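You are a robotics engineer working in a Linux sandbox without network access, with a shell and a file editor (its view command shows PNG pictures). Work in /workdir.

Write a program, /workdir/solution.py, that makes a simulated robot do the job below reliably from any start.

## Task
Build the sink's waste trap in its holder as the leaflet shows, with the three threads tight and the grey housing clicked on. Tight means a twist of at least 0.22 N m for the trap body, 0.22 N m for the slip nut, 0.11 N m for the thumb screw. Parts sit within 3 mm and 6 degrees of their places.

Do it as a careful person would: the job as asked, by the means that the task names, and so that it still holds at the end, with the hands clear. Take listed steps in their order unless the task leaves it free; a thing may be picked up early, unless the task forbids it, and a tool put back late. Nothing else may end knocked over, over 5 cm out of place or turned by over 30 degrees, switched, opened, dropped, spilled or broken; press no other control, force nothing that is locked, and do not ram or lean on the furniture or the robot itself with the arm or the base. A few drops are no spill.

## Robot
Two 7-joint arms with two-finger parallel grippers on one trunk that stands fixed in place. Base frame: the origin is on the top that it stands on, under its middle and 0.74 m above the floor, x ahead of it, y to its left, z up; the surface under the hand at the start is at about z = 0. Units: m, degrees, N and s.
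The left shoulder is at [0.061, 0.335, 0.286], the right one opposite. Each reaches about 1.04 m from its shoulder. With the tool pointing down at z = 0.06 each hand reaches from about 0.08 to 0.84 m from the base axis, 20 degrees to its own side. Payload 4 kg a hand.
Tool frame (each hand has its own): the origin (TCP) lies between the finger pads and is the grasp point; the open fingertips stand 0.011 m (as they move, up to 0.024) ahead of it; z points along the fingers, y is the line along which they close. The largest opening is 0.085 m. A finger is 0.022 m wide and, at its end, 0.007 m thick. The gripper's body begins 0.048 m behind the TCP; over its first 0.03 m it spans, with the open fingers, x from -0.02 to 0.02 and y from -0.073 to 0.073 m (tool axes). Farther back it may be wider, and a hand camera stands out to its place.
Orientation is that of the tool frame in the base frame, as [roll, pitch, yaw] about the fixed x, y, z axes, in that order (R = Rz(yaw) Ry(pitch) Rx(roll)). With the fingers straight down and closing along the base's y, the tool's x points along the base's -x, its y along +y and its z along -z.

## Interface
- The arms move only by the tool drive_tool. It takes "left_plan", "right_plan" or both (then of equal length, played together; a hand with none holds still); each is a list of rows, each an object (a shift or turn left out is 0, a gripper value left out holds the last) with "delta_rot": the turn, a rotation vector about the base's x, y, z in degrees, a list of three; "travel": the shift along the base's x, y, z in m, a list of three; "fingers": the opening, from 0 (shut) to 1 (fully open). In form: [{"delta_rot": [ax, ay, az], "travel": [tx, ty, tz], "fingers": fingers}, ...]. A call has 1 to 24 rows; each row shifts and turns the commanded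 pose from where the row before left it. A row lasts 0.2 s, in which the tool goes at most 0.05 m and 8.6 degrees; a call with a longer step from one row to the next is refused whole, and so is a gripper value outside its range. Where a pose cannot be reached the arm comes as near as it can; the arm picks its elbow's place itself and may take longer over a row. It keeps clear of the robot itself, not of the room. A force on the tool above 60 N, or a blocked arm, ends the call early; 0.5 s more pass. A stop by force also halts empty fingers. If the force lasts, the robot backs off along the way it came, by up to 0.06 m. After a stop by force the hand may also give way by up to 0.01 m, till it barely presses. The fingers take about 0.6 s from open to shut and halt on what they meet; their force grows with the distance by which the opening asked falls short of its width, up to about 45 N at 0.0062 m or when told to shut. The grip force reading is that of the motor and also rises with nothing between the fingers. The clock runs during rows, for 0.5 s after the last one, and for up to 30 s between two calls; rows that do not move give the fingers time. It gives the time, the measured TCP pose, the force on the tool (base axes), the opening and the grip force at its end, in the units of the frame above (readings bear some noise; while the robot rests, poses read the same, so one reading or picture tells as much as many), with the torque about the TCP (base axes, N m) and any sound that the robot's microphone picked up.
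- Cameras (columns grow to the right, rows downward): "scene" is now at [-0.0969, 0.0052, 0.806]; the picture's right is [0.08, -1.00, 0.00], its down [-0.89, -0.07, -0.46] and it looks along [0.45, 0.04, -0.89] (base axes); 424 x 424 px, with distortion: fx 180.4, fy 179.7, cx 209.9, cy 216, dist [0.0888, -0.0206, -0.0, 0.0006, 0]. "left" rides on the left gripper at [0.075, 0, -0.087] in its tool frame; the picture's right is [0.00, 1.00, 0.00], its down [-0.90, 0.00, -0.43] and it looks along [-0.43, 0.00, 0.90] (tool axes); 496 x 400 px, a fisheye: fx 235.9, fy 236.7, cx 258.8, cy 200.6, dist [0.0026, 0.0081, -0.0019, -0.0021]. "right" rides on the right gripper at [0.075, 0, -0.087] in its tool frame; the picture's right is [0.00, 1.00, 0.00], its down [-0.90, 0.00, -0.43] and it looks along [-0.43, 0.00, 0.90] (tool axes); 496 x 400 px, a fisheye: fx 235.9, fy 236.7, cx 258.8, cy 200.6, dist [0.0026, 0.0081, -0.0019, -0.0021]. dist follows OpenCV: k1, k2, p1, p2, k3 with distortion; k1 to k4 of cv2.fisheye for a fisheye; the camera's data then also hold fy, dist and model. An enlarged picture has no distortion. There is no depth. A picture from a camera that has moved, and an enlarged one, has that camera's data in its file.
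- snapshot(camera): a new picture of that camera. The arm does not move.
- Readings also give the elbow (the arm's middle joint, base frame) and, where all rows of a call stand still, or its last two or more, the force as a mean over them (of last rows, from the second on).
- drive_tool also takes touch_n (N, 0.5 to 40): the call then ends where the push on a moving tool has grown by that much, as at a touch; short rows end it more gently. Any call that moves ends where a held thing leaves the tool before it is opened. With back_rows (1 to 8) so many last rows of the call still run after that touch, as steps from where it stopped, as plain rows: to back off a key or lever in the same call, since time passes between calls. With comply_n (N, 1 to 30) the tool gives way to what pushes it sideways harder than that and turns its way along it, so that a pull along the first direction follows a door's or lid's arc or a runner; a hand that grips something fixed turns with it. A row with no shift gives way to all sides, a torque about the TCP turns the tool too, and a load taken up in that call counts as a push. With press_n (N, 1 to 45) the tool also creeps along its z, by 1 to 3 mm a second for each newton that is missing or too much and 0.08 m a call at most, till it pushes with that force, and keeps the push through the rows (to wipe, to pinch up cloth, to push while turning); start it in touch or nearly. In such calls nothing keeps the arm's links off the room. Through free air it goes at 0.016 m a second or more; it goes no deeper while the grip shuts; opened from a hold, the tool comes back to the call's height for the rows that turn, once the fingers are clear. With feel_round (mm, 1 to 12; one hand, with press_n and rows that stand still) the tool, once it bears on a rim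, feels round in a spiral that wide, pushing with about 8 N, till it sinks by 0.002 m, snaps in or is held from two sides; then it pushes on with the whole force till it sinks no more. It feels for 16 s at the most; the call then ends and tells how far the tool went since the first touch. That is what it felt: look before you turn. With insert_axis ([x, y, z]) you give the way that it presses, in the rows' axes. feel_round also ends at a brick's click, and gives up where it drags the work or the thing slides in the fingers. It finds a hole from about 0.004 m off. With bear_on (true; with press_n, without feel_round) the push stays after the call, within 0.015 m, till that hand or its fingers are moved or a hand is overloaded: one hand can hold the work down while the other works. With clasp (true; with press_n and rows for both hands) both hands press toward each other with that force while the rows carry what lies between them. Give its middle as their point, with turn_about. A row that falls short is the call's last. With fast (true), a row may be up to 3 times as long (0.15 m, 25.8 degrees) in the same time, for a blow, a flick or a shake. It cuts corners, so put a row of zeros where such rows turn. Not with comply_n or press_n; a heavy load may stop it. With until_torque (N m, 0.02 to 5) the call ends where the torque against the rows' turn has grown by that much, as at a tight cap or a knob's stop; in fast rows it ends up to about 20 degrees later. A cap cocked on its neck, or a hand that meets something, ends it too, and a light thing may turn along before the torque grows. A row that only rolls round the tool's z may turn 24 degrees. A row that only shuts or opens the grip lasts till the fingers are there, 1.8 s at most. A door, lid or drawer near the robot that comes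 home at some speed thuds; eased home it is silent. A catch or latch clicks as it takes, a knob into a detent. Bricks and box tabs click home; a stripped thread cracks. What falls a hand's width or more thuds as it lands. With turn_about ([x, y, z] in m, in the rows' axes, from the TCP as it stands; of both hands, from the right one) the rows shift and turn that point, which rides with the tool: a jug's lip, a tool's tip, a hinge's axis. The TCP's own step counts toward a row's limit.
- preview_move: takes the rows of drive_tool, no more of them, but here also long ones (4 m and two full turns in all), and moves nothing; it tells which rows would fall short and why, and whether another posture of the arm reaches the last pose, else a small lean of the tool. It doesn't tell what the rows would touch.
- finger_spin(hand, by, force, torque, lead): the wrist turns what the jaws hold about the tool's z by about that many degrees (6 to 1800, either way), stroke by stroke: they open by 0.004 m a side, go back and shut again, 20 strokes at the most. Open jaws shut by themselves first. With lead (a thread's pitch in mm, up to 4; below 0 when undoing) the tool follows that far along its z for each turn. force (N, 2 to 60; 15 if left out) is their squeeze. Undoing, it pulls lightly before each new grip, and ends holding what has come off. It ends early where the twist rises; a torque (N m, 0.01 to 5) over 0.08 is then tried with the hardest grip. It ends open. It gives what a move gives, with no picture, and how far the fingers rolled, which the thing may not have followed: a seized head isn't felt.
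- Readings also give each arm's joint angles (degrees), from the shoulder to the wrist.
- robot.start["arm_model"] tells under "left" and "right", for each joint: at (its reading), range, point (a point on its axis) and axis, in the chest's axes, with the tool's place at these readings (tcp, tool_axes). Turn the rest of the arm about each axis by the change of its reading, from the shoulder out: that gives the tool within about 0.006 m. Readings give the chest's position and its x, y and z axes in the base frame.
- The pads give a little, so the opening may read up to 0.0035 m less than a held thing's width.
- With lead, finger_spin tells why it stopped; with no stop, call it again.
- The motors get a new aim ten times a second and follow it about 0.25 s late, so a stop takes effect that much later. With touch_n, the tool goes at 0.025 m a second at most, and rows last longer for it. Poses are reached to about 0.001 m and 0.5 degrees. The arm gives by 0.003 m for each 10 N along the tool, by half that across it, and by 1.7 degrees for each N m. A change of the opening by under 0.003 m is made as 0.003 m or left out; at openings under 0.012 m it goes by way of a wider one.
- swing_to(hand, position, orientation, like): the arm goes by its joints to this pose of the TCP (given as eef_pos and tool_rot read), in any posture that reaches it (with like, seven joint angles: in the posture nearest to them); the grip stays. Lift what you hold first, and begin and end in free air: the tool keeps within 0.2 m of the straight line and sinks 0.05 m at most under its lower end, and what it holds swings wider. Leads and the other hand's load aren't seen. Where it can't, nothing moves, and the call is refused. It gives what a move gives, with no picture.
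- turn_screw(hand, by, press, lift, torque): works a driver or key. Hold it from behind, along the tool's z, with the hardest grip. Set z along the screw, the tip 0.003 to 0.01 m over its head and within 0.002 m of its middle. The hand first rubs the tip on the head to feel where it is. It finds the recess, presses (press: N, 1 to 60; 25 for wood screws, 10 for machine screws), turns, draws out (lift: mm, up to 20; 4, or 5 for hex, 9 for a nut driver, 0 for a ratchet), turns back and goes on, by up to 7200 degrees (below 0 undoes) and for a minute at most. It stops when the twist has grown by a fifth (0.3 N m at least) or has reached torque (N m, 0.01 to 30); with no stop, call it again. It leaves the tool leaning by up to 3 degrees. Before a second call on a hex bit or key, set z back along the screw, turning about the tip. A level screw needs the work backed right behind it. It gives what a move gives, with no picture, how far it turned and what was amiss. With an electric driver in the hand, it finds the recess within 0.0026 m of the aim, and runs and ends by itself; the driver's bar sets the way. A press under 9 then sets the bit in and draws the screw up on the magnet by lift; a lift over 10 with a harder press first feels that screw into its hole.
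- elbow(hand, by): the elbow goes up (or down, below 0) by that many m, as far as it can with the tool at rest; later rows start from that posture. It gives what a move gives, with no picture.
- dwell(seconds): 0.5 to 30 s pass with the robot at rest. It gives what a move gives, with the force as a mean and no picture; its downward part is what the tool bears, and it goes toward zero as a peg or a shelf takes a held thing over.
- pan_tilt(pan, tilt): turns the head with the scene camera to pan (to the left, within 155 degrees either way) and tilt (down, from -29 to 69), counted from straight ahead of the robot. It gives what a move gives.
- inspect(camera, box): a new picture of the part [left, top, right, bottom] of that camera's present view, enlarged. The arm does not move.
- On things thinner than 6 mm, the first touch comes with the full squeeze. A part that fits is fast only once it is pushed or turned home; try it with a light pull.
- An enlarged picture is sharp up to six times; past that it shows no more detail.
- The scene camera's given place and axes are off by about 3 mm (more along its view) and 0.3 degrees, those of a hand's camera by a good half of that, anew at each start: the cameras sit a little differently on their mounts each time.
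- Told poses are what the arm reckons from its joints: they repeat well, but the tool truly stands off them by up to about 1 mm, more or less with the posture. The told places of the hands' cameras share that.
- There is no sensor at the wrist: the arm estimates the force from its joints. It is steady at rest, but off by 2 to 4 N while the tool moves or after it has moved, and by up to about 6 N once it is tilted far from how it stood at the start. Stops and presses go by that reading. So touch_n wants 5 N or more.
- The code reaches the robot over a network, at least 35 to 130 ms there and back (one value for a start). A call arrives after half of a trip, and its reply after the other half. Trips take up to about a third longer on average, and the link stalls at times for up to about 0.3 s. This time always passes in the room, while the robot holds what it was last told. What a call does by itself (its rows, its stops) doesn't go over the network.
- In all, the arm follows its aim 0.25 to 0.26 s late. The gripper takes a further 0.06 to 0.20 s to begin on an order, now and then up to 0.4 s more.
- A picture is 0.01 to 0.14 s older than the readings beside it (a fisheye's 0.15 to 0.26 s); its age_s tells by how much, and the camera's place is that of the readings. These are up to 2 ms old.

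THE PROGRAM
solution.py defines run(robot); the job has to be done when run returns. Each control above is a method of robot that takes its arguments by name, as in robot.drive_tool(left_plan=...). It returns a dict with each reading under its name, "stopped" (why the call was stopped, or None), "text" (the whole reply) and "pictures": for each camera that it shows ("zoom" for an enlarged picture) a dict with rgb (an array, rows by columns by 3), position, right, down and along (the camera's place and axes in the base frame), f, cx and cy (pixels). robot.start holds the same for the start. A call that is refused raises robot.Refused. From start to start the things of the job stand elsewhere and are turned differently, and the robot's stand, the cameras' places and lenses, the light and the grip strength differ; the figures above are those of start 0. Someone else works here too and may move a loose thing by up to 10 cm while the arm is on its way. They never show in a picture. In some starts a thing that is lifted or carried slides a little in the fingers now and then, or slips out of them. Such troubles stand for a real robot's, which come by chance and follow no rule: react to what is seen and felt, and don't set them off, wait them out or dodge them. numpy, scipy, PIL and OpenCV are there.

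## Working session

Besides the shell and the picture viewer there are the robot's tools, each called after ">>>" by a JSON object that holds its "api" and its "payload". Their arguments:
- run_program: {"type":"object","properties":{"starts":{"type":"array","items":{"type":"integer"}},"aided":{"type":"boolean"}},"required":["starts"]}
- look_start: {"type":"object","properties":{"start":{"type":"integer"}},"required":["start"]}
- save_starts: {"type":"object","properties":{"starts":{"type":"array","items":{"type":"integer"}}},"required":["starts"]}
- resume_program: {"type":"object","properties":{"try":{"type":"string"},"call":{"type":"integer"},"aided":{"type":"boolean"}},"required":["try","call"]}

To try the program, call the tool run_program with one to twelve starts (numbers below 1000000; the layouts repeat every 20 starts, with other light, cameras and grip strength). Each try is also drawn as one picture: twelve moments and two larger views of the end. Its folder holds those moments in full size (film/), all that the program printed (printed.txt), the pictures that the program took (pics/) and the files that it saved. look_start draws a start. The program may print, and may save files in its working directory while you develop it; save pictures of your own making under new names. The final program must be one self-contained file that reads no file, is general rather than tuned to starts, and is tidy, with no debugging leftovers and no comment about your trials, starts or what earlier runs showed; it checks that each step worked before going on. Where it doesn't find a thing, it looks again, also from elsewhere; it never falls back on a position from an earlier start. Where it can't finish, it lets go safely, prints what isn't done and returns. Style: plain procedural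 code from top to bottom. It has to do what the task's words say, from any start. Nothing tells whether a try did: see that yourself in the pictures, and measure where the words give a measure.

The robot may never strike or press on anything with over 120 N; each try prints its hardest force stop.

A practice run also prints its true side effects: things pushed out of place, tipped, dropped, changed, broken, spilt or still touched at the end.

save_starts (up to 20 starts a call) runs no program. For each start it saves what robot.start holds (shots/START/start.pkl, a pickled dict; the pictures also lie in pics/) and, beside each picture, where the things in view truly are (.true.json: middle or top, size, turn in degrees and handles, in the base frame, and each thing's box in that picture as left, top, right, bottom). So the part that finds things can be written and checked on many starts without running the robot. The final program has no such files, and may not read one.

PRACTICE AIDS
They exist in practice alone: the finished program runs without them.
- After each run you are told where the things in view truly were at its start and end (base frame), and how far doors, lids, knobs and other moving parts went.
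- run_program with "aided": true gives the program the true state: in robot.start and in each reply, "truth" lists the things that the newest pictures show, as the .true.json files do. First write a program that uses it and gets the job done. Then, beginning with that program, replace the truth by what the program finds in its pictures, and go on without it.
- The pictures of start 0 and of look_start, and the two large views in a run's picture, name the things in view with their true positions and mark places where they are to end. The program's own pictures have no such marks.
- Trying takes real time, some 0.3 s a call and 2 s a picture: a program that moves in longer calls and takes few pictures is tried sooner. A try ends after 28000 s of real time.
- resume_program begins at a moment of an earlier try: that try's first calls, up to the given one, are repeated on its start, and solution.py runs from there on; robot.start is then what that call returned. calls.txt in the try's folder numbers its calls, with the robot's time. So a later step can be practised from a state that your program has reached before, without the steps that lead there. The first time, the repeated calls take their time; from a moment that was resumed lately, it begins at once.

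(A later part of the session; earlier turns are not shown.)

```bash
cd /workdir/dev; cat p6.py
```

```text
# ---------------------------------------------------------------- looking closely

# The share of a thing's edges that a close-up must show for it to count as seen.
LEAST_FIT = {'holder': 0.6, 'block': 0.4, 'cup': 0.5, 'seal': 0.62, 'tube': 0.52, 'body': 0.42, 'pipe': 0.56,
             'washer': 0.65, 'nut': 0.5, 'housing': 0.6, 'gasket': 0.62, 'strainer': 0.68, 'screw': 0.48}
CLOSE_HEIGHTS = (0.24, 0.3, 0.38, 0.45)


def good_fit(name, quality):
    return quality > LEAST_FIT[name] - 0.015 * job['setbacks']


def close_up(hand, *things, margin=8 * MM):
    """An enlarged picture of these (name, pose) things from a hand camera."""
    balls = np.vstack([part_balls(name, pose) for name, pose in things])
    view = enlarge(hand, (balls[:, None, :3] + around(0, 5 * MM + margin)).reshape(-1, 3))
    view['tones'] = tones(cv2.GaussianBlur(view['rgb'], (0, 0), 1.0)) - job['lens'][hand]['table']
    view['boxes'] = finger_boxes(hand)
    return view


def neighbours(name, pose):
    """The other things that may hide some of a part."""
    held = [(grip['name'], tool_of(hand) @ grip['held']) for hand, grip in job['load'].items()]
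    return [(n, p) for n, p in [*job['poses'].items(), *held]
            if n not in (name, 'holder') and norm(middle_of(n, p) - middle_of(name, pose)) < 0.1]


def best_fit(view, name, starts, shifts, freedoms, others=(), possible=lambda pose: True):
    """Searches from these poses over these shifts and refines; gives the share that matched and the pose."""
    def refined(start, slack):
        quality, pose = refine(view, name, start, freedoms(name, start), others, view['boxes'], slack)
        return quality if possible(pose) and has_colour(view, name, pose, others) else 0.0, pose

    rough = [best_shift(view, name, start, shifts, 0.8, others, view['boxes']) for start in starts]
    rough.sort(key=lambda option: -option[0])
    best = max((refined(pose, 1.5) for _, pose in rough[:4 + len(starts) // 5]), key=lambda option: option[0])
    for change in np.vstack([step * np.array(freedoms(name, best[1])) for step in (2, -2)]):
        best = max(best, refined(nudged(best[1], change, middle_of(name, best[1])), 1.0), key=lambda option: option[0])
    return best


def has_colour(view, name, pose, others=()):
    """Whether a ring shows its colour at this pose; the other parts shine too much for such a test."""
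    if name not in RINGS:
        return True
    points = apply(pose, skin_points(view, name, pose))
    points = points[unhidden(points, view['pose'][:3, 3], others, view['boxes'])]
    return len(points) > 3 and sample(likeness(view, COLOURS[name]), project(view, points)).mean() > 0.08


def stands_out(view, name, pose):
    """Whether a part shows its colour within its outline and not around it."""
    mask, here = likeness(view, COLOURS[name]), np.zeros((1, 3))
    return colour_match(view, name, pose, here)[0] - share_around(view, mask, name, pose, here)[0] > 0.42


def look_at(hand, name, fallen=False):
    """Measures a loose thing from near by; if it is not where it was, its place is forgotten."""
    pose = job['poses'].pop(name)
    middle, others = middle_of(name, pose), neighbours(name, pose)
    if name in RINGS or fallen:
        starts = [shifted(attitude, middle * [1, 1, 0]) for attitude in attitudes(name)]
    else:
        spins = (-20, -10, 0, 10, 20) if name in YAWS or attitude_of(pose) == 90 else (0,)
        starts = [nudged(pose, np.r_[0, 0, 0, spin * Z], middle) for spin in spins]
    reach = 0.026 if fallen else 0.014
    view = close_up(hand, (name, pose), margin=reach + 2 * MM)
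    quality, pose = best_fit(view, name, starts, lattice(X, Y, reach, 1.4 * MM), resting_freedoms, others)
    if name == 'screw' and stands_out(view, name, pose):
        # The screw mirrors the table, so its edges may be faint.
        quality += 0.15
    if not fallen:
        job['last_seen'][name] = middle
    if not good_fit(name, quality):
        job['doubts'].append((name, middle))
        raise Setback(f'the {name} is not where it was seen')
    job['poses'][name] = pose
    return pose


def look_where_left(name):
    """Looks whether a lost part is on the trap or in the block, if it was last seen there."""
    place = job['last_seen'][name]
    if name in STEPS and near_axis(place, 0.06):
        look_in_trap(stand_over_trap(name), name)
    elif name == 'screw' and 'block' in job['poses'] and norm((place - job['poses']['block'][:3, 3])[:2]) < 0.04:
        hand = look_from_above(place, CLOSE_HEIGHTS)
        if hand:
            job['poses'][name] = frame(job['poses']['block'][:3, 3] + SCREW_IN_BLOCK * Z)
            look_at(hand, name)


def locate(name):
    """Makes sure of a thing's place; one that has got lost is looked at from near by, to see how it lies."""
    if name in missing() and name in job['last_seen']:
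        with suppress(Setback):
            look_where_left(name)
    for _ in range(4):
        if name not in missing():
            return
        search(name)
        hand = name in job['last_seen'] and look_from_above(middle_of(name, job['poses'][name]), CLOSE_HEIGHTS)
        if hand:
            with suppress(Setback):
                look_at(hand, name, fallen=True)
    if name in missing():
        raise Setback(f'the {name} is not where it seemed to be')


def fit_held(view, grip):
    """Measures how a part sits in the fingers, where it may have slid or turned."""
    name, tool = grip['name'], tool_of(grip['hand'])
    pose, (x, y, z) = tool @ grip['held'], tool[:3, :3].T
    freedoms = slides(X, Y, Z) + tilts(*pose[:3, :2 + (name == 'body')].T)
    shifts, turns = lattice(x, z, 0.014, 1.2 * MM), [tip * y for tip in (0, -7, 7, -15, 15, -25, 25)]
    if name in RINGS:
        shifts = lattice(x, y, 3 * MM, 0.75 * MM)
        turns = [droop * x + tip * y for droop in range(-32, 33, 8) for tip in (-10, 0, 10)]
    elif name == 'screw' and angle_between(pose[:3, 3] - view['pose'][:3, 3], -pose[:3, 2]) < 20:
        # Seen end-on, the small head tells neither its tilt nor its distance.
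        freedoms, shifts, turns = slides(X, Y), lattice(X, Y, 8 * MM, 1.2 * MM), turns[:1]
    pads = apply(tool, (tip_reach(grip['width']) - (2 if name in RINGS else 8) * MM) * Z)
    starts = [nudged(pose, np.r_[0, 0, 0, twist], pads) for twist in turns]
    fits = [refine(view, name, pose, freedoms, (), view['boxes'], 1.5),
            best_fit(view, name, starts, shifts, lambda *_: freedoms)]
    quality, pose = fits[1] if fits[1][0] > fits[0][0] + 0.03 else fits[0]
    if not good_fit(name, quality):
        raise Setback(f'the {name} cannot be made out in the fingers')
    grip['held'] = inverse(tool) @ pose
    return pose


def solve_mount(seen):
    """The camera's offset on its mount and the holder's place that agree best with these views of it."""
    rows, values = [np.eye(8)[:6] / np.array([2.5 * MM] * 3 + [0.005] * 3)[:, None]], [np.zeros(6)]
    for told, point in seen:
        axes, ray = told[:3, :3], unit(told[:3, :3] @ point)
        weight = (np.eye(3) - 0.75 * np.outer(ray, ray)) / (0.2 * MM)
        rows.append(weight @ np.c_[axes, axes @ np.cross(np.eye(3), point).T, -X, -Y])
        values.append(weight @ (height_of('holder') * Z - apply(told, point)))
    best = np.linalg.lstsq(np.vstack(rows), np.concatenate(values), rcond=None)[0]
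    return frame(best[:3], turn(np.degrees(best[3:6]))), best[6:]


def calibrate(hand):
    """Finds how a hand's camera really sits, by looking at the holder from several sides."""
    holder, seen = job['poses']['holder'], []
    for yaw, height in ((-120, 0.17), (-120, 0.08), (0, 0.08), (0, 0.17), (120, 0.17), (120, 0.08)):
        tools = [frame(holder[:3, 3] + (height + lift) * Z, downward(yaw + spin))
                 for lift in (0, 0.04) for spin in (0, 30, -30)]
        if visit([hand], tools):
            view = close_up(hand, ('holder', frame(holder[:3, 3])), margin=0)
            starts = [holder @ frame(axes=about_z(spin)) for spin in (-6, 0, 6)]
            quality, pose = best_fit(view, 'holder', starts, lattice(X, Y, 0.014, 1.4 * MM),
                                     lambda *_: slides(X, Y, Z) + tilts(Z), neighbours('holder', holder))
            if good_fit('holder', quality):
                seen.append((view['told'], apply(inverse(view['pose']) @ pose, height_of('holder') * Z)))
                holder = frame(pose[:3, 3] * [1, 1, 0], pose[:3, :3])
    if len(seen) < 3:
        raise Setback('the holder cannot be made out from near by')
    job['mount'][hand], place = solve_mount(seen)
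    return frame([*place, 0], holder[:3, :3])


def get_bearings():
    """Finds everything, then measures the holder with both hands and corrects the head's view by it."""
    search('holder')
    for spot in LOOKOUTS[:2]:
        if missing():
            look_down(spot)
    holders = [calibrate(hand) for hand in HANDS]
    shift = np.mean(holders, 0)[:3, 3] - job['poses']['holder'][:3, 3]
    eye = job['overview']['pose']
    for name, pose in job['poses'].items():
        if judged(job['overview'], name, pose)[0] > 0.56:
            job['poses'][name] = shifted(pose, shift)
    job['poses']['holder'] = frame(np.mean(holders, 0)[:3, 3], about_z(wrap(heading(holders[0][:3, 0]), 60)))
    job['mount']['scene'] = frame(shift @ job['head_axes'])
    job['overview'].update(pose=shifted(eye, shift), table=job['overview']['table'] + shift)
    job['clutter'] = job['bystanders'] = clutter_in(job['overview'])


# ---------------------------------------------------------------- taking and putting down

def creep(hand, pose, touch=8, step=5 * MM):
    """Goes slowly to a pose; gives how far short of it a touch stopped the hand."""
    stopped = move(hand, pose, step, touch_n=touch)
    if hand in job['load'] and not holding(hand):
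        raise Setback(f"the {job['load'][hand]['name']} has slipped out")
    return norm(pose[:3, 3] - tool_of(hand)[:3, 3]) if stopped else 0.0


def holding(hand):
    width = job['load'][hand]['width']
    return max(width - 5 * MM, 3 * MM) < width_of(hand) < width + 6 * MM


def reach_in(hand, tool):
    """Brings open fingers down around a part."""
    if creep(hand, backed(tool, 5 * MM), touch=10):
        raise Setback('something is in the way of the fingers')
    settle(hand, backed(tool, 4 * MM), 0.5 * MM)
    if creep(hand, tool, touch=7, step=2 * MM) > 2.5 * MM:
        raise Setback('something is under the fingertips')


def squeeze(grip):
    set_fingers(grip['hand'], max(grip['width'] - 0.01, 0))


def prepare_fingers(hand, width):
    """Sets the empty fingers, after rising clear of whatever lies between or beside them."""
    if gap_to_posts(placed(tool_of(hand), gripper_balls(width)), obstacles()) < 5 * MM:
        creep(hand, backed(tool_of(hand), 0.06), touch=15)
    set_fingers(hand, width)


def approach(grip):
    """Takes the open hand to a part, measures the part, and gives the tool's pose for the grip."""
    hand, name = grip['hand'], grip['name']
    planned = job['poses'][name] @ inverse(grip['held'])
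    prepare_fingers(hand, opening_for(grip['width']))
    travel(hand, grip['joints'], backed(planned))
    pose = look_in_trap(hand, name) if in_trap(name) else look_at(hand, name)
    if attitude_of(pose) == 90:
        return pose @ inverse(grip['held'])
    options = [tool for tool, _ in grips_on(name, pose, heading(-planned[2, [2, 0]]))]
    return min(options, key=lambda tool: norm(tool[:3, :3] - planned[:3, :3]))


def pick_up(grip):
    hand, name = grip['hand'], grip['name']
    tool = approach(grip)
    job['handled'].add(name)
    reach_in(hand, tool)
    squeeze(grip)
    tool, pose = tool_of(hand), job['poses'].pop(name)
    if name in RINGS:
        # The pinch levels the ring and draws it up against the outer finger.
        middle = apply(tool, tip_reach(grip['width']) * Z + (width_of(hand) / 2 - radius_of(name) - 0.3 * MM) * Y)
        pose = frame([*middle[:2], max(wall_point(name, pose, tool[:3, :3])[2], middle[2] - 2 * MM)])
    job['load'][hand] = dict(grip, held=inverse(tool) @ pose)
    if not holding(hand):
        raise Setback(f'the fingers did not get hold of the {name}')
    lift_clear(hand)
    if not holding(hand):
        raise Setback(f'the {name} has slipped out')


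def lift_clear(hand):
    """Lifts a held part out of whatever it may be in, and goes on along the way that the hand came."""
    grip = job['load'][hand]
    balls = part_balls(grip['name'], tool_of(hand) @ grip['held'])
    posts = obstacles()[len(fixed_posts()):]
    below = np.hypot(*(posts[:, :2] - balls[:, :2].mean(0)).T) < posts[:, 2] + 0.005
    rise = max(posts[below, 4].max(initial=0) + 6 * MM - (balls[:, 2] - balls[:, 3]).min(), 0)
    away = backed(tool_of(hand), max(0.02, 0.06 - rise))
    if move(hand, shifted(tool_of(hand), rise * Z), 0.008) or move(hand, shifted(away, rise * Z), 0.012, rest=2):
        raise Setback(f"the {grip['name']} could not be lifted")


def let_go(hand, rise=APPROACH):
    """Opens the fingers and backs off; the part is taken to stay where it was held."""
    grip = job['load'].pop(hand)
    pose = job['poses'][grip['name']] = tool_of(hand) @ grip['held']
    job['last_seen'][grip['name']] = pose[:3, 3]
    set_fingers(hand, opening_for(grip['width']))
    move(hand, backed(tool_of(hand), rise), 0.012, rest=3)


def stood_upright(pose, place):
    return frame(place, aligning(pose[:3, 2], Z) @ pose[:3, :3])


def laid_down(name, pose, axis, middle):
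    return on_table(name, aligning(pose[:3, 2], axis) @ pose[:3, :3], middle * [1, 1, 0])


def put_down(hand):
    """Puts a held part on a free spot of the table, or the screw in its block."""
    grip = job['load'][hand]
    name = grip['name']
    if name == 'screw':
        locate('block')
    room, target, joints = plan_put_down(grip, tool_of(hand)[:3, 3] * [1, 1, 0])
    if room < 1.5 * MM:
        raise Setback(f'there is no room to put the {name} down')
    in_block = name == 'screw' and attitude_of(target) == 0
    travel(hand, joints, shifted(target, (0.05 if in_block else 0.04) * Z) @ inverse(grip['held']))
    if in_block:
        target = frame(look_at(hand, 'block')[:3, 3] + SCREW_IN_BLOCK * Z, target[:3, :3])
    pose = fit_held(close_up(hand, (name, tool_of(hand) @ grip['held']), margin=0.014), grip)
    if attitude_of(target) == 0:
        target = stood_upright(pose, target[:3, 3])
    else:
        target = laid_down(name, pose, target[:3, 2], middle_of(name, target))
    tool = target @ inverse(grip['held'])
    settle(hand, shifted(tool, (0.02 if in_block else 0.012) * Z), step=0.008)
    short = creep(hand, shifted(tool, -3 * MM * Z), touch=6, step=2 * MM)
    if in_block and short > 8 * MM:
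        feel_for_hole(hand)
        short = creep(hand, shifted(tool_of(hand), (tool[2, 3] - tool_of(hand)[2, 3] - 3 * MM) * Z), 6, 2 * MM)
    if short > 8 * MM:
        raise Setback(f'something is in the way under the {name}')
    let_go(hand)
    pose = job['poses'][name]
    if attitude_of(target) == 0:
        job['poses'][name] = stood_upright(pose, [*pose[:2, 3], target[2, 3]])
    else:
        job['poses'][name] = laid_down(name, pose, pose[:3, 2] * [1, 1, 0], middle_of(name, pose))
    look_at(hand, name)


def feel_for_hole(hand):
    drive(hand, [{}] * 3, press_n=8, feel_round=4, insert_axis=[0, 0, -1])


def regrip(name):
    """Takes a part and puts it down in a better way; if it is boxed in, a neighbour is moved instead."""
    place = job['poses'][name][:3, 3]
    loose = [n for n in ORDER if n in job['poses'] and n not in RINGS and not in_trap(n)]
    for candidate in sorted({name, *loose}, key=lambda n: norm(job['poses'][n][:3, 3] - place)):
        grip = plan_regrip(candidate, obstacles(candidate)) if norm(job['poses'][candidate][:3, 3] - place) < 0.15 else None
        if grip:
            pick_up(grip)
            return put_down(grip['hand'])
    job['doubts'].append((name, middle_of(name, job['poses'].pop(name))))
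    raise Setback(f'no hand can get at the {name}')


def fetch(name):
    """Gets a part into a hand, upright and held from above; gives the grip."""
    for _ in range(5):
        for hand, grip in list(job['load'].items()):
            if grip['name'] == name and lean_of(grip['held']) < 28:
                return grip
            put_down(hand)
        locate(name)
        grips = direct_grips(name, job['poses'][name], obstacles(name, *(job['built'] if in_trap(name) else ())))
        if grips:
            pick_up(grips[0])
        else:
            regrip(name)
    raise Setback(f'the {name} could not be taken from above')


def withdraw():
    """After a setback, takes the hands out of the work; a part that is still held stays in its hand."""
    for hand in sorted(HANDS, key=lambda h: h == job['steadying']):
        tool = tool_of(hand)
        try:
            if hand in job['load'] and not holding(hand):
                grip = job['load'].pop(hand)
                job['last_seen'][grip['name']] = (tool @ grip['held'])[:3, 3]
            if hand in job['load']:
                if gap_to_posts(placed(tool, tool_balls(hand)), obstacles()) < 0.01 or tool[2, 3] < 0.1:
                    lift_clear(hand)
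            elif hand == job['steadying']:
                release_housing()
            elif tool[2, 3] < 0.3:
                set_fingers(hand, min(width_of(hand) + 0.008 * (job['now'][hand + '_gripper_force'] > 5), 0.085))
                creep(hand, backed(tool, 0.06), touch=15)
        except Setback as trouble:
            print(f'While backing off: {trouble}.')
```

```bash
cd /workdir/dev; cat p7.py; cat log.py lib.py sb.sh lg.sh ed.py
```

```text
# ---------------------------------------------------------------- building

# Heights of each part's lower end above the table, in mm: where it first meets the trap, where it
# may be let go, the highest at which it counts as put in, and its seat; then the part that guides it.
STEPS = {'cup': (23, 15, 14, 12, 'holder'), 'seal': (74, 74.5, 68, 57.3, 'cup'),
         'tube': (74, 41, 39.5, 37, 'cup'), 'body': (74, 69.5, 69.5, 61, 'cup'),
         'pipe': (143, 101, 99.5, 97, 'body'), 'washer': (193, 193.5, 185, 143, 'pipe'),
         'nut': (193, 150, 149.5, 129, 'pipe'), 'housing': (193, 179, 178.5, 175, 'pipe'),
         'gasket': (221, 221.5, 220.5, 217.4, 'housing'), 'strainer': (222, 219, 215, 213, 'housing'),
         'screw': (216, 209, 208, 200, 'strainer')}
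# Pitch in mm, and the twist to tighten to in N m: about twice the least that counts as tight.
THREADS = {'body': (2, 0.45), 'nut': (2, 0.42), 'screw': (1, 0.2)}
ATTEMPTS = 8


def step_of(name):
    *heights, guide = STEPS[name]
    return dict(zip(('meets', 'release', 'put', 'seat'), np.array(heights) * MM), guide=guide)


def on_axis(height, axes=np.eye(3)):
    return frame(job['poses']['holder'][:3, 3] + height * Z, axes)


def near_axis(place, within):
    return 'holder' in job['poses'] and norm((place - job['poses']['holder'][:3, 3])[:2]) < within


def in_trap(name):
    return name in STEPS and name in job['poses'] and near_axis(job['poses'][name][:3, 3], 0.012)


def put_in(name):
    pose = job['poses'].get(name)
    return in_trap(name) and high_side(name, pose) < step_of(name)['put'] and (name in RINGS or pose[2, 2] > 0.99)


def poses_in_trap(name):
    """The poses that a part may have on the trap; a ring may also hang by one side."""
    step = step_of(name)
    centre = job['poses'][step['guide']][:3, 3] * [1, 1, 0]
    heights = np.arange(step['seat'] - 2 * MM, step['meets'] + 6 * MM, 3 * MM)
    if name == 'body':
        return [frame(centre + z * Z, about_z(yaw)) for z in heights[::2] for yaw in range(0, 360, 15)]
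    hanging = [turn(about_z(yaw)[:, 1], 17) for yaw in range(0, 360, 30)] * (name in RINGS)
    sag = radius_of(name) * np.sin(np.radians(17))
    return ([frame(centre + z * Z) for z in heights]
            + [frame(centre + (step['meets'] - sag) * Z - 2 * MM * axes[:, 2] * [1, 1, 0], axes) for axes in hanging])


def look_in_trap(hand, name):
    """Measures a part on the trap, at whatever height it sits; if it is not there, its place is forgotten."""
    def possible(pose):
        offset = pose[:3, 3] - seat[:3, 3]
        return offset[2] > -2.5 * MM and norm(offset[:2]) < 3.5 * MM + 0.25 * radius_of(name) * norm(pose[:2, 2])

    white_on_white = job['poses'].pop(name, None) is not None and name in ('body', 'nut')
    starts, others = poses_in_trap(name), [(n, job['poses'][n]) for n in job['built']]
    seat = frame([*job['poses'][step_of(name)['guide']][:2, 3], step_of(name)['seat']])
    job['last_seen'][name] = seat[:3, 3]
    view = close_up(hand, *[(name, start) for start in starts[::3] + starts[-1:]], margin=5 * MM)
    starts = [start for start in starts if has_colour(view, name, start, others)] or [seat]
    shifts = np.vstack([lattice(X, Y, 2.3 * MM, 0.75 * MM) + z * MM * Z for z in (-1, 0, 1)])
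    freedoms = slides(X, Y, Z) + (tilts(X, Y) if name in RINGS else tilts(Z) if name == 'body' else [])
    quality, pose = best_fit(view, name, starts, shifts, lambda *_: freedoms, others, possible)
    if not good_fit(name, quality + 0.22 * white_on_white):
        raise Setback(f'the {name} is not to be seen on the trap')
    job['poses'][name] = pose
    return pose


def stand_over_trap(name):
    """Takes an empty hand to where it can see this part on the trap."""
    top = step_of(name)['meets'] + height_of(name)
    tools = [on_axis(top + lift, downward(yaw)) for lift in (0.06, 0.1) for yaw in range(0, 360, 45)]
    hand = visit(sorted(HANDS, key=lambda h: norm((tool_of(h) - tools[0])[:3, 3])), tools)
    if not hand:
        raise Setback('no hand can get over the trap')
    return hand


def line_up(grip):
    """Brings a held part to just above the trap, by a picture that shows both."""
    hand, name = grip['hand'], grip['name']
    meets, put = step_of(name)['meets'], step_of(name)['put']
    guide = step_of(name)['guide']
    top = max(job['poses'][n][2, 3] + height_of(n) for n in ['holder', *job['built']])
    if name == 'body':
        yaws = heading(job['poses']['holder'][:3, 0]) - 71.5 + np.array([0, *np.outer(range(30, 180, 30), (1, -1)).ravel()])
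    else:
        yaws = heading((tool_of(hand) @ grip['held'])[:3, 0]) + wrap(np.arange(0, 360, 30))
    low = meets if name in RINGS else put
    rise = top + 0.025 - low
    room, target, joints = put_down_option(grip, [on_axis(low, about_z(yaw)) for yaw in yaws],
                                           obstacles('holder', *job['built']), rise, 0.012)
    if room < 1.5 * MM:
        raise Setback('there is no room for the hand at the trap')
    travel(hand, joints, shifted(target, rise * Z) @ inverse(grip['held']))
    pose = fit_held(close_up(hand, (name, tool_of(hand) @ grip['held']), margin=0.014), grip)
    place = job['poses'][guide][:2, 3]
    for gap in (0.012, 0.012, 0.012):
        tool = stood_upright(pose, [*place, meets + gap]) @ inverse(grip['held'])
        if creep(hand, shifted(tool, (tool_of(hand)[2, 3] - tool[2, 3]) * Z)) or creep(hand, tool):
            raise Setback(f'the {name} touched something on its way in')
        drive(hand, [{}] * 3)
        view = close_up(hand, (name, tool_of(hand) @ grip['held']), (guide, job['poses'][guide]), margin=3 * MM)
        before = grip['held']
        pose = fit_held(view, grip)
        others = [(name, pose), *[(n, job['poses'][n]) for n in job['built'] if n != guide]]
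        quality, seen = refine(view, guide, job['poses'][guide], slides(X, Y), others, view['boxes'], 1.5)
        if quality > 0.35 and near_axis(seen[:3, 3], 4 * MM):
            place = seen[:2, 3]
        if norm((before - grip['held'])[:3] * [0.03, 0.03, 0.03, 1]) < 2 * MM:
            break
    settle(hand, stood_upright(pose, [*place, meets + 4 * MM]) @ inverse(grip['held']), step=0.004)


def height_held(grip):
    return (tool_of(grip['hand']) @ grip['held'])[2, 3]


def lower(grip, height):
    """Lowers a held part straight down until it touches or is at this height."""
    hand = grip['hand']
    creep(hand, shifted(tool_of(hand), (height - height_held(grip)) * Z), touch=6, step=2 * MM)
    return height_held(grip)


def find_hexagon(grip):
    """Turns the cup on the holder's rim under a light push until its foot drops in."""
    hand = grip['hand']
    way = -np.sign(joints_of(hand)[6]) * -SIDE[hand] or 1
    for _ in range(10):
        if height_held(grip) < step_of('cup')['meets'] - 2.2 * MM:
            return
        foot = (tool_of(hand) @ grip['held'])[:3, 3] - tool_of(hand)[:3, 3]
        drive(hand, [{'delta_rot': [0, 0, 1.4 * way]}] * 5, press_n=7, insert_axis=[0, 0, -1], turn_about=foot.tolist())


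def set_in(grip):
    """Puts a held part on the trap, as far as it goes by itself, and lets go of it."""
    hand, name, step = grip['hand'], grip['name'], step_of(grip['name'])
    line_up(grip)
    if name in RINGS:
        tips = placed(tool_of(hand), gripper_balls(grip['width']))
        fall = min((tips[:, 2] - tips[:, 3]).min() - step['release'], height_held(grip) - step['meets'] + 2 * MM)
        creep(hand, shifted(tool_of(hand), -fall * Z), touch=6, step=MM)
    elif lower(grip, step['seat'] - 2 * MM) > step['release']:
        if name == 'cup':
            find_hexagon(grip)
        else:
            feel_for_hole(hand)
        if lower(grip, step['seat'] - 2 * MM) > step['release']:
            raise Setback(f'the {name} does not go in')
    let_go(hand, 0.05)
    look_in_trap(hand, name)


def grip_in_trap(name, hands=HANDS):
    """Brings open fingers around a part on the trap, from straight above; gives the grip."""
    posts = obstacles(name, 'holder', *job['built'])
    grips = grip_options(name, job['poses'][name], (0,), posts, hands)
    if not grips:
        raise Setback(f'no hand can get at the {name} on the trap')
    near = [grip for grip in grips if norm(tool_of(grip['hand'])[:3, 3] - job['poses'][name][:3, 3]) < 0.25]
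    grip = max(near or grips, key=lambda g: min(g['room'], 0.012) - 3e-5 * abs(g['joints'][6]))
    reach_in(grip['hand'], approach(grip))
    return grip


def hold_housing():
    """One hand takes the housing from the side, so that it does not turn with the screw."""
    options = []
    balls, posts = gripper_balls(0.068), obstacles(*ORDER[ORDER.index('pipe'):])
    for hand in HANDS:
        for yaw in range(0, 360, 10):
            tool = pinch(job['poses']['housing'][:3, 3] + 5 * MM * Z, 0.04, downward(yaw, 89))
            outside = shifted(tool, -0.08 * tool[:3, 2])
            room, joints = posture(hand, [outside, tool], balls, posts)
            options.append((room - 0.005 * abs(tool[0, 2]), hand, joints, outside, tool))
    room, hand, joints, outside, tool = max(options, key=lambda option: option[0])
    if room < 0:
        raise Setback('no hand can hold the housing')
    prepare_fingers(hand, 0.068)
    travel(hand, joints, outside)
    job['steadying'] = hand
    pose = job['poses']['housing']
    view = close_up(hand, ('housing', pose))
    quality, seen = refine(view, 'housing', pose, slides(X, Y), neighbours('housing', pose), view['boxes'], 1.5)
    tool = shifted(tool, (seen - pose)[:3, 3] * (quality > 0.35))
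    if creep(hand, tool, touch=10) > 3 * MM:
        raise Setback('something is in the way beside the housing')
    settle(hand, tool)
    set_fingers(hand, 0.03)
    if abs(width_of(hand) - 0.039) > 4 * MM:
        raise Setback('the fingers did not get hold of the housing')


def release_housing():
    hand = job['steadying']
    set_fingers(hand, 0.068)
    tool = tool_of(hand)
    inside = 0.08 + (tool[:3, 3] - job['poses']['housing'][:3, 3]) @ tool[:3, 2]
    move(hand, shifted(tool, -max(inside, 0) * tool[:3, 2]), 0.012)
    job['steadying'] = None


def tighten(name):
    """Spins a threaded part down until the twist says that it is tight, and checks its height."""
    pitch, torque = THREADS[name]
    if name == 'screw':
        hold_housing()
    grip = grip_in_trap(name, [hand for hand in HANDS if hand != job['steadying']])
    hand, centre, tight = grip['hand'], tool_of(grip['hand'])[:2, 3], 0
    set_fingers(hand, grip['width'] - 5 * MM)
    if abs(width_of(hand) - grip['width']) > 3.5 * MM:
        del job['poses'][name]
        raise Setback(f'the fingers did not get hold of the {name}')
    lowest = tool_of(hand)[2, 3] - job['poses'][name][2, 3] + step_of(name)['seat']
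    for _ in range(9):
        reply = act('finger_spin', hand=hand, by=720, force=20, torque=torque, lead=pitch)
        tool = tool_of(hand)
        if reply['stopped'] and 'torque asked' not in reply['stopped']:
            raise Setback(f"the {name} could not be turned: {reply['stopped']}")
        tight = tight + 1 if reply['stopped'] else 0
        if tight == 2:
            break
        settle(hand, frame([*centre, max(tool[2, 3], lowest)], aligning(tool[:3, 2], -Z) @ tool[:3, :3]))
    set_fingers(hand, opening_for(grip['width']))
    move(hand, backed(tool_of(hand), 0.06), 0.012, rest=3)
    height = look_in_trap(hand, name)[2, 3]
    if job['steadying']:
        park(hand)
        release_housing()
    if tight < 2 or height > step_of(name)['seat'] + 2.5 * MM:
        raise Setback(f'the {name} is not tight yet')


def click_housing():
    """Pushes the housing down on the pipe with the shut fingers on its hub, until it is heard to click."""
    hand, heard = stand_over_trap('housing'), None
    hub = apply(look_in_trap(hand, 'housing'), SOLIDS['housing'][1]['corners'][:, 1].max() * Z)
    tool = frame(hub + tip_reach(0) * Z, tool_of(hand)[:3, :3])
    set_fingers(hand, 0)
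    settle(hand, shifted(tool, 0.025 * Z), MM)
    if creep(hand, shifted(tool, -3 * MM * Z), touch=6, step=2 * MM) > 7 * MM:
        raise Setback('something is in the way over the housing')
    for push in (15, 22, 30, 38):
        heard = heard or drive(hand, [{}] * 6, press_n=push, insert_axis=[0, 0, -1]).get('heard')
    move(hand, shifted(tool, 0.07 * Z), 0.012)
    set_fingers(hand, 0.07)
    height = look_in_trap(hand, 'housing')[2, 3]
    job['pushes'] += 1
    if height > step_of('housing')['seat'] + 2 * MM or not (heard or job['pushes'] > 1):
        raise Setback('the housing has not clicked on')


def clear_site(names):
    """Moves the loose parts that the growing trap would shut in."""
    for name in names:
        if name in job['poses'] and not job['load'] and name not in job['cleared'] and shut_in(name):
            regrip(name)
        job['cleared'].add(name)


def install(name):
    if name in ('cup', 'body'):
        clear_site(['body'] if name == 'cup' else ORDER[ORDER.index('pipe'):])
    locate(name)
    if not put_in(name):
        set_in(fetch(name))
    if not put_in(name):
        raise Setback(f'the {name} sits too high')
    if name in THREADS:
        tighten(name)
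    elif name == 'housing':
        click_housing()
    if name in RINGS:
        job['poses'][name] = frame([*job['poses'][step_of(name)['guide']][:2, 3], step_of(name)['seat']])
    job['built'].append(name)


def persist(step, *arguments):
    """Does a step, and after each setback backs off and tries again."""
    for attempt in range(ATTEMPTS):
        job['setbacks'] = attempt
        try:
            step(*arguments)
            return True
        except Setback as trouble:
            print(f'Setback: {trouble}.')
            withdraw()
    return False


def begin(robot):
    job.update(robot=robot, now=robot.start, mount={camera: np.eye(4) for camera in (*HANDS, 'scene')}, lens={},
               poses={}, clutter=np.zeros((0, 5)), bystanders=np.zeros((0, 5)), rail=np.zeros((0, 5)), load={}, steadying=None, built=[],
               handled=set(), cleared=set(), doubts=[], last_seen={}, pushes=0,
               setbacks=0, chance=np.random.default_rng(0))
    for hand in HANDS:
        lens = job['lens'][hand] = view_of(robot.start['pictures'][hand], hand)
        lens['on_tool'] = inverse(tool_of(hand)) @ lens['told']
        tone = tones(lens['rgb']).reshape(-1, 3)
        lens['table'] = np.median(tone[(tone[:, 1] > 0.03) & (tone[:, 2] > 0.12)], 0)


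def clear_the_view():
    """Draws both hands back from over the work and swings them aside."""
    rows = [{'travel': [-0.03, 0, 0.03]}] * 3
    act('drive_tool', left_plan=rows, right_plan=rows)
    for hand in HANDS:
        swing_along(hand, PARKED)


def leave_off():
    """Puts down what is still held and takes the hands aside."""
    for hand in list(job['load']):
        put_down(hand)
    for hand in HANDS:
        park(hand)


def set_down_here():
    """Lowers what is still held until it bears on something, and lets go of it there."""
    for hand in list(job['load']):
        tool = tool_of(hand)
        creep(hand, shifted(tool, -tool[2, 3] * Z), touch=6)
        let_go(hand)


def run(robot):
    begin(robot)
    if persist(clear_the_view) and persist(get_bearings):
        for name in ORDER:
            if not persist(install, name):
                break
    if not persist(leave_off):
        persist(set_down_here)
    left = [name for name in ORDER if name not in job['built']]
    print('Not done: ' + ', '.join(left) + '.' if left else 'The trap is built, tight and clicked on.')


# ======== development logging
import pickle, time, os, traceback
np.set_printoptions(precision=4, suppress=True, linewidth=200)
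TN = {'cup':'trap cup','seal':'cup seal','tube':'dip tube','pipe':'inlet pipe','washer':'pipe washer','gasket':'waste gasket','strainer':'waste strainer','body':'trap body','nut':'slip nut','housing':'waste housing','screw':'thumb screw','block':'screw block'}
L = {'n': 0, 'truth': {}, 'file': None, 'depth': 0, 'cpu': time.process_time(), 'k': 0}
def log(*a):
    if L['file'] is None: L['file'] = open('log.txt', 'w')
    print(f"{L['n']:4d} {job['now'].get('t', 0):7.1f} " + '  ' * L['depth'] + ' '.join(str(x) for x in a), file=L['file'], flush=True)
def mm(v): return '[' + ' '.join(f'{x * 1000:.1f}' for x in v) + ']'
def ps(p): return f"{mm(p[:3, 3])} tilt {angle_between(p[:3, 2], Z):.1f} yaw {heading(p[:3, 0]):.0f}"
def tr(name, pose=None):
    t = L['truth'].get(TN.get(name))
    if not t or t[0] < L['n']: return ''
    t = t[1]
    d = '' if pose is None else ' err ' + mm(middle_of(name, pose) - t['centre'])
    return f"| TRUE {mm(t['centre'])} tilt {t['tilt']} yaw {t['yaw']} z {mm(t['foot_top_z'])}{d}"
_act = act
def act(name, **arguments):
    cpu = time.process_time() - L['cpu']
    try: r = _act(name, **arguments)
    except Setback as e:
        log('REFUSED', name, e); raise
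    L['n'] += 1; L['cpu'] = time.process_time()
    for t in r.get('truth') or []: L['truth'][t['name']] = (L['n'], t)
    hand = arguments.get('hand') or ('left' if 'left_plan' in arguments else 'right' if 'right_plan' in arguments else None)
    opts = {k: (np.round(v, 3).tolist() if isinstance(v, list) else v) for k, v in arguments.items() if k not in ('left_plan', 'right_plan', 'hand', 'position', 'orientation', 'like')}
    rows = arguments.get('left_plan') or arguments.get('right_plan')
    s = f". {name[:6]} {(hand or '-')[0]} " + (f"{len(rows)}r " if rows else '') + (f"f={rows[0]['fingers'] * 85:.1f} " if rows and 'fingers' in rows[0] else '') + (str(opts) if opts else '')
    if hand: s += f" -> {mm(r[hand + '_eef_pos'])} F{np.round(r[hand + '_wrist_force'], 1)} w{r[hand + '_gripper_width'] * 1000:.1f} j7 {r[hand + '_joint angles'][6]:.0f}"
    if r.get('stopped'): s += f" STOP {r['stopped']}"
    if r.get('heard'): s += f" HEARD {r['heard']}"
    extra = [l for l in r.get('text', '').split('\n') if l and not l.startswith(('t:', 'left', 'right', 'chest', 'head', 'stopped', 'heard'))]
    if name in ('finger_spin',) or 'feel_round' in arguments or 'until_torque' in arguments: s += f" M{r[hand + '_moment']} {extra}"
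    if cpu > 1.5: s += f' cpu {cpu:.1f}'
    log(s)
    return r
def picture(tag, view, items):
    L['k'] += 1
    name = f"v{L['n']:04d}_{tag}"
    im = np.ascontiguousarray(view['rgb'][:, :, ::-1]).astype(np.uint8)
    meta = {k: x for k, x in view.items() if isinstance(k, str) and k not in ('rgb', 'tones', *SHADES)}
    meta.update(png=cv2.imencode('.png', im)[1], items=items, table=job['lens'][view['camera']]['table'], tool=tool_of(view['camera']), width=width_of(view['camera']), truth={k: t for k, (n, t) in L['truth'].items() if n == L['n']}, poses=dict(job['poses']), built=list(job['built']))
    pickle.dump(meta, open(name + '.pkl', 'wb'))
    for n, pose, others in items:
        p, w = visible_edges(view, n, pose, others, view['boxes'], 2.5 * MM)
        for u in project(view, apply(pose, p)): cv2.circle(im, tuple(int(round(x * 8)) for x in u), 7, (0, 255, 0), -1, cv2.LINE_AA, 3)
    cv2.putText(im, name, (4, 16), 0, 0.55, (0, 0, 255), 2)
    cv2.imwrite(name + '.jpg', im)
_best_fit = best_fit
def best_fit(view, name, starts, shifts, freedoms, others=(), possible=lambda p: True):
    q, pose = _best_fit(view, name, starts, shifts, freedoms, others, possible)
    if not L.get('held'): log(f'fit {name} q={q:.2f}', ps(pose), tr(name, pose))
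    if not L.get('held'): picture(name, view, [(name, pose, others)])
    return q, pose
_has_colour = has_colour
def has_colour(view, name, pose, others=()):
    if name not in RINGS: return True
    points = apply(pose, skin_points(view, name, pose))
    points = points[unhidden(points, view['pose'][:3, 3], others, view['boxes'])]
    L.setdefault('col', []).append(round(float(sample(likeness(view, COLOURS[name]), project(view, points)).mean()), 2) if len(points) > 3 else -1)
    return _has_colour(view, name, pose, others)
_fit_held = fit_held
def fit_held(view, grip):
    before = tool_of(grip['hand']) @ grip['held']
    pose = before
    try:
        L['held'] = True; pose = _fit_held(view, grip)
        q = refine(view, grip['name'], pose, slides(Z), (), view['boxes'], 0.5)[0]
        log(f"held {grip['name']} q={q:.2f}", ps(pose), 'moved', mm(pose[:3, 3] - before[:3, 3]), tr(grip['name'], pose))
        return pose
    finally:
        L['held'] = False; picture('held_' + grip['name'], view, [(grip['name'], pose, ())])
def traced(fn, show=lambda *a: '', result=lambda r: ''):
    def wrapper(*a, **k):
        log(f'> {fn.__name__}', show(*a))
        L['depth'] += 1; L['col'] = []
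        try: r = fn(*a, **k)
        except Setback as e:
            log(f'!! {fn.__name__}: {e}', L['col'][:30] or ''); raise
        finally: L['depth'] -= 1
        if result(r): log(f'< {fn.__name__}', result(r), ('colour ' + str(L['col'][:30])) if L['col'] and fn.__name__.startswith('look') else '')
        return r
    return wrapper
def gs(g): return f"{g['name']} {g['hand']} lean {lean_of(g['held']):.0f} w {g['width'] * 1000:.1f} room {g['room'] * 1000:.1f}"
def strs(*a): return ' '.join(gs(x) if isinstance(x, dict) and 'held' in x else x if isinstance(x, str) else '' for x in a)
for _n in 'locate_ survey look_where_left look_down get_bearings pick_up put_down regrip withdraw line_up find_hexagon set_in settle_ring grip_in_trap hold_housing release_housing tighten click_housing leave_off let_go stand_over_trap'.split():
    if _n in globals(): globals()[_n] = traced(globals()[_n], strs)
look_at = traced(look_at, strs, ps); look_in_trap = traced(look_in_trap, strs, ps)
calibrate = traced(calibrate, strs, lambda r: ps(r) + ' mounts ' + ' '.join(mm(job['mount'][h][:3, 3]) + str(Rotation.from_matrix(job['mount'][h][:3, :3]).as_rotvec(degrees=True).round(2)) for h in HANDS))
lower = traced(lower, strs, lambda r: f'{r * 1000:.1f}')
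_identify = identify
def identify(view):
    before = set(job['poses']); _identify(view)
    for n in job['poses']:
        if n not in before: log('found', n, ps(job['poses'][n]))
    log('missing', missing())
_install = traced(install, strs)
def slim(v): return {k: x for k, x in v.items() if isinstance(k, str)} if isinstance(v, dict) else v
def install(name):
    state = {k: v for k, v in job.items() if k not in ('robot', 'now', 'overview')}
    state['now'] = {k: v for k, v in job['now'].items() if k != 'pictures'}
    if L.get('ov') is not job['overview']:
        L['ov'] = job['overview']; L['ovf'] = os.path.abspath(f"overview_{L['n']}.pkl")
        pickle.dump({k: (x.astype(np.float16) if getattr(x, 'ndim', 0) > 1 and x.size > 1000 and x.dtype.kind == 'f' and k != 'table' else x) for k, x in slim(job['overview']).items() if k not in SHADES and k != 'table'} | {'corner': job['overview']['table'][0, 0]}, open(L['ovf'], 'wb'))
    pickle.dump((L['n'], name, state, os.path.basename(L['ovf'])), open(f"job_{L['n']:04d}_{name}.pkl", 'wb'))
    return _install(name)
def restore(path):
    n, name, state, ovf = pickle.load(open(path, 'rb'))
    job.update(setbacks=0, chance=np.random.default_rng(0), bystanders=state['clutter']); job.update(state); L['n'] = n
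    ov = pickle.load(open(os.path.join(os.path.dirname(path), ovf), 'rb'))
    ov = {k: (x.astype(np.float32) if getattr(x, 'dtype', None) == np.float16 else x) for k, x in ov.items()}
    h, w = ov['shown'].shape; c = ov.pop('corner')
    ov['table'] = np.dstack([*np.meshgrid(c[0] - CELL * np.arange(h), c[1] - CELL * np.arange(w), indexing='ij'), np.zeros((h, w))])
    job['overview'] = ov
    return name
_run = run
def run(robot):
    t0 = time.time()
    try:
        if robot.start['t'] > 0:
            job['robot'] = robot
            import glob
            folder = open('/workdir/dev/resume.txt').read().strip()
            files = [f for f in sorted(glob.glob(folder + '/job_*.pkl')) if abs(pickle.load(open(f, 'rb'))[2]['now']['t'] - robot.start['t']) < 1e9]
            f = min(files, key=lambda f: abs(pickle.load(open(f, 'rb'))[2]['now']['t'] - robot.start['t']))
            first = restore(f); job['now'] = {**job['now'], **robot.start}; log('resumed', f)
            for name in ORDER[ORDER.index(first):]:
                if not persist(install, name): break
            persist(leave_off); print('built', job['built'])
        else: _run(robot)
    except Exception:
        log(traceback.format_exc()); print(traceback.format_exc()[-600:])
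    log('end; real', round(time.time() - t0), 'cpu', round(time.process_time()))
import sys, glob, pickle, os, time
os.chdir('/tmp')
src = ''.join(open(f).read() for f in sorted(glob.glob('/workdir/dev/p[0-9].py')))
exec(compile(src, 'prog', 'exec'))
np.set_printoptions(precision=4, suppress=True, linewidth=200)
_l = open('/workdir/dev/log.py').read()
exec(_l[_l.index('TN = '):_l.index('L = {')]); L = {}
exec(_l[_l.index('def mm('):_l.index('def tr(')]); exec(_l[_l.index('def restore('):_l.index('_run = run')])
def rundir(k): return glob.glob(f'/workdir/runs/{k}*')[0]
def load_job(k, n=0):
    fs = sorted(glob.glob(rundir(k) + '/job_*.pkl')); f = [f for f in fs if int(os.path.basename(f)[4:8]) <= n] or fs[:1]
    return restore(f[-1])
def load_view(f):
    v = pickle.load(open(f, 'rb')); v['rgb'] = cv2.imdecode(v.pop('png'), 1)[:, :, ::-1].astype(np.float32)
    v['tones'] = tones(cv2.GaussianBlur(v['rgb'], (0, 0), 1.0)) - v['table']; return v
def overlay(view, items, scale=1):
    im = cv2.resize(np.ascontiguousarray(view['rgb'][:, :, ::-1]).astype(np.uint8), None, fx=scale, fy=scale, interpolation=cv2.INTER_CUBIC)
    for name, pose, others, boxes in items:
        p, w = visible_edges(view, name, pose, others, boxes, 2 * MM)
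        for u in (project(view, apply(pose, p)) + .5) * scale - .5: cv2.circle(im, tuple(int(round(x * 8)) for x in u), 6, (0, 255, 0), -1, cv2.LINE_AA, 3)
    return im
#!/bin/bash
grep -E '^ *[0-9]+ +[0-9.]+ (> install|  !! install|end;)' $(ls -d /workdir/runs/$1 2>/dev/null || ls -d /workdir/runs/$1*)/log.txt | sed 's/  */ /g; s/ \[[0-9., -]*\]$//; s/> install /@/; s/!! install: /!!/' | cut -c1-70 | awk '{$2=""; printf "%s;", $0} END {print ""}' | sed 's/  */ /g; s/ @/@/g'
#!/bin/bash
# lg.sh run from to [all]   -> log lines between call numbers
f=$(ls -d /workdir/runs/$1 2>/dev/null || ls -d /workdir/runs/$1*)/log.txt
awk -v a=$2 -v b=$3 '($1+0>=a && $1+0<=b) || $1 !~ /^[0-9]+$/' $f | if [ -z "$4" ]; then grep -v '^ *[0-9]* *[0-9.]* *\. \|^ *[0-9]* *[0-9.]* *fit [a-z]* .*XXX' ; else cat; fi | sed 's/  */ /g; s/colour \(\[[^]]\{0,40\}\).*/col \1/' | sed "s/ col \[.*//; s/ \[[0-9.]*, [0-9., -]*\]*$//; s/stopped in row \([0-9]*\) ([a-z ]*): /r\1 /" | cut -c1-${W:-190}
def sub(f, a, b, n=1):
    s = open('/workdir/dev/' + f).read()
    assert s.count(a) >= 1, (f, a[:60])
    assert n == 0 or s.count(a) == n, (f, a[:60], s.count(a))
    open('/workdir/dev/' + f, 'w').write(s.replace(a, b))
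def cut(f, start, end, new):
    s = open('/workdir/dev/' + f).read()
    assert s.count(start) == 1, (f, start, s.count(start))
    i = s.index(start); k = s.index(end, i + len(start)) if end else len(s)
    open('/workdir/dev/' + f, 'w').write(s[:i] + new + s[k:])
```

```bash
cd /workdir; ls runs | tail -8; cd dev; ./sb.sh 046_start12; W=150 ./lg.sh 046_start12 0 140 | grep -v 'fit holder' | head -90; ls ../runs/046_start12 | grep -v '^v0' | head -40; ls /workdir/dev
```

```text
044_start9
045_start3
046_start12
046_start13
046_start14
046_start15
046_start16
046_start17
69@cup;77 !!the cup is not where it was seen;79@cup;155 !!the cup is nowhere to be seen;155@cup;231 !!the cup is nowhere to be seen;231@cup;307 !!the cup is nowhere to be seen;307@cup;383 !!the cup is nowhere to be seen;383@cup;459 !!the cup is nowhere to be seen;459@cup;535 !!the cup is nowhere to be seen;535@cup;611 !!the cup is nowhere to be seen;613 end; real 974 cpu 419;
 4 16.8 > get_bearings 
 4 16.8 > survey 
 14 18.1 found block [288.5 416.9 0.0] tilt 0.0 yaw 0
 14 18.1 found nut [194.4 153.6 0.0] tilt 0.0 yaw 0
 14 18.1 found gasket [449.9 220.9 9.0] tilt 0.0 yaw 0
 14 18.1 found holder [347.4 102.9 0.0] tilt 0.0 yaw 57
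 14 18.1 found washer [365.9 230.1 9.0] tilt 0.0 yaw 0
 14 18.1 found seal [281.1 239.4 9.0] tilt 0.0 yaw 0
 14 18.1 found body [316.9 -40.7 28.3] tilt 90.0 yaw 28
 14 18.1 found strainer [409.9 510.3 0.0] tilt 0.0 yaw 0
 14 18.1 found pipe [449.9 305.5 0.0] tilt 0.0 yaw 0
 14 18.1 found screw [328.5 329.4 10.1] tilt 90.0 yaw -86
 14 18.1 found tube [236.0 34.8 0.0] tilt 0.0 yaw 0
 14 18.1 missing ['cup', 'housing']
 14 18.1 > look_down 
 18 57.0 missing ['cup', 'housing']
 18 57.0 > look_down 
 23 73.4 found cup [97.1 -15.2 0.0] tilt 0.0 yaw 0
 23 73.4 missing ['housing']
 23 73.4 > calibrate left
 44 123.3 < calibrate [348.3 101.5 0.0] tilt 0.0 yaw 60 mounts [0.8 -0.1 2.3][-0.04 -0. -0.01] [0.0 0.0 0.0][0. 0. 0.] 
 44 123.3 > calibrate right
 69 180.9 < calibrate [347.5 101.2 0.0] tilt 0.0 yaw 60 mounts [0.8 -0.1 2.3][-0.04 -0. -0.01] [-1.6 -1.9 -2.2][ 0.07 -0.1 -0.01] 
 69 180.9 > install cup
 69 180.9 > pick_up cup left lean 15 w 56.5 room 21.2
 76 202.0 > look_at left cup
 77 202.0 fit cup q=0.13 [76.6 -7.5 0.0] tilt 0.0 yaw 0 | TRUE [180.0 9.0 31.0] tilt 0 yaw 39.0 z [0.0 62.0] err [-103.4 -16.5 0.0]
 77 202.0 !! look_at: the cup is not where it was seen 
 77 202.0 !! pick_up: the cup is not where it was seen 
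 77 202.0 !! install: the cup is not where it was seen 
 77 202.0 > withdraw 
 79 206.0 > install cup
 79 206.0 > look_where_left cup
 79 206.0 > look_down 
 86 222.8 found housing [180.5 10.5 0.0] tilt 0.0 yaw 0
 86 222.8 missing ['cup']
 86 222.8 > survey 
 98 232.8 missing ['cup']
 98 232.8 > look_down 
 102 246.8 missing ['cup']
 102 246.8 > look_down 
 107 263.1 missing ['cup']
 107 263.1 > look_down 
 111 269.8 missing ['cup']
 111 269.8 > look_down 
 117 289.9 missing ['cup']
 117 289.9 > look_down 
 121 295.0 missing ['cup']
 121 295.0 > look_down 
 127 313.3 missing ['cup']
 127 313.3 > look_down 
 134 331.1 missing ['cup']
 134 331.1 > look_down 
 140 349.7 missing ['cup']
 140 349.7 > look_down 
calls.txt
film
film.png
job_0069_cup.pkl
job_0079_cup.pkl
job_0155_cup.pkl
job_0231_cup.pkl
job_0307_cup.pkl
job_0383_cup.pkl
job_0459_cup.pkl
job_0535_cup.pkl
log.txt
overview_155.pkl
overview_231.pkl
overview_307.pkl
overview_383.pkl
overview_459.pkl
overview_535.pkl
overview_69.pkl
pics
printed.txt
solution.py
aid.py
build.sh
c1.py
c2.py
c3.py
core.py
dbg.py
e1.py
e10.py
e11.py
e13.py
e14.py
e15.py
e16.py
e17.py
e18.py
e19.py
e2.py
e20.py
e21.py
e22.py
e23.py
e24.py
e25.py
e26.py
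e27.py
e28.py
e3.py
e4.py
e5.py
e6.py
e7.py
e8.py
e9.py
ed.py
ex.py
ey.py
g1.py
g2.py
g3.py
g4.py
grid.py
k0.py
lg.sh
lib.py
lib0.py
log.py
mont.py
mount0_left.npy
mount0_right.npy
p1.py
p2.py
p3.py
p4.py
p5.py
p6.py
p7.py
q1.py
resume.txt
s1.py
s2.py
s3.py
s4.py
s5.py
s6.py
sb.sh
t1.py
t2.py
t3.py
t4.py
t5.py
t6.py
u1.py
u2.py
u3.py
u4.py
u5.py
```

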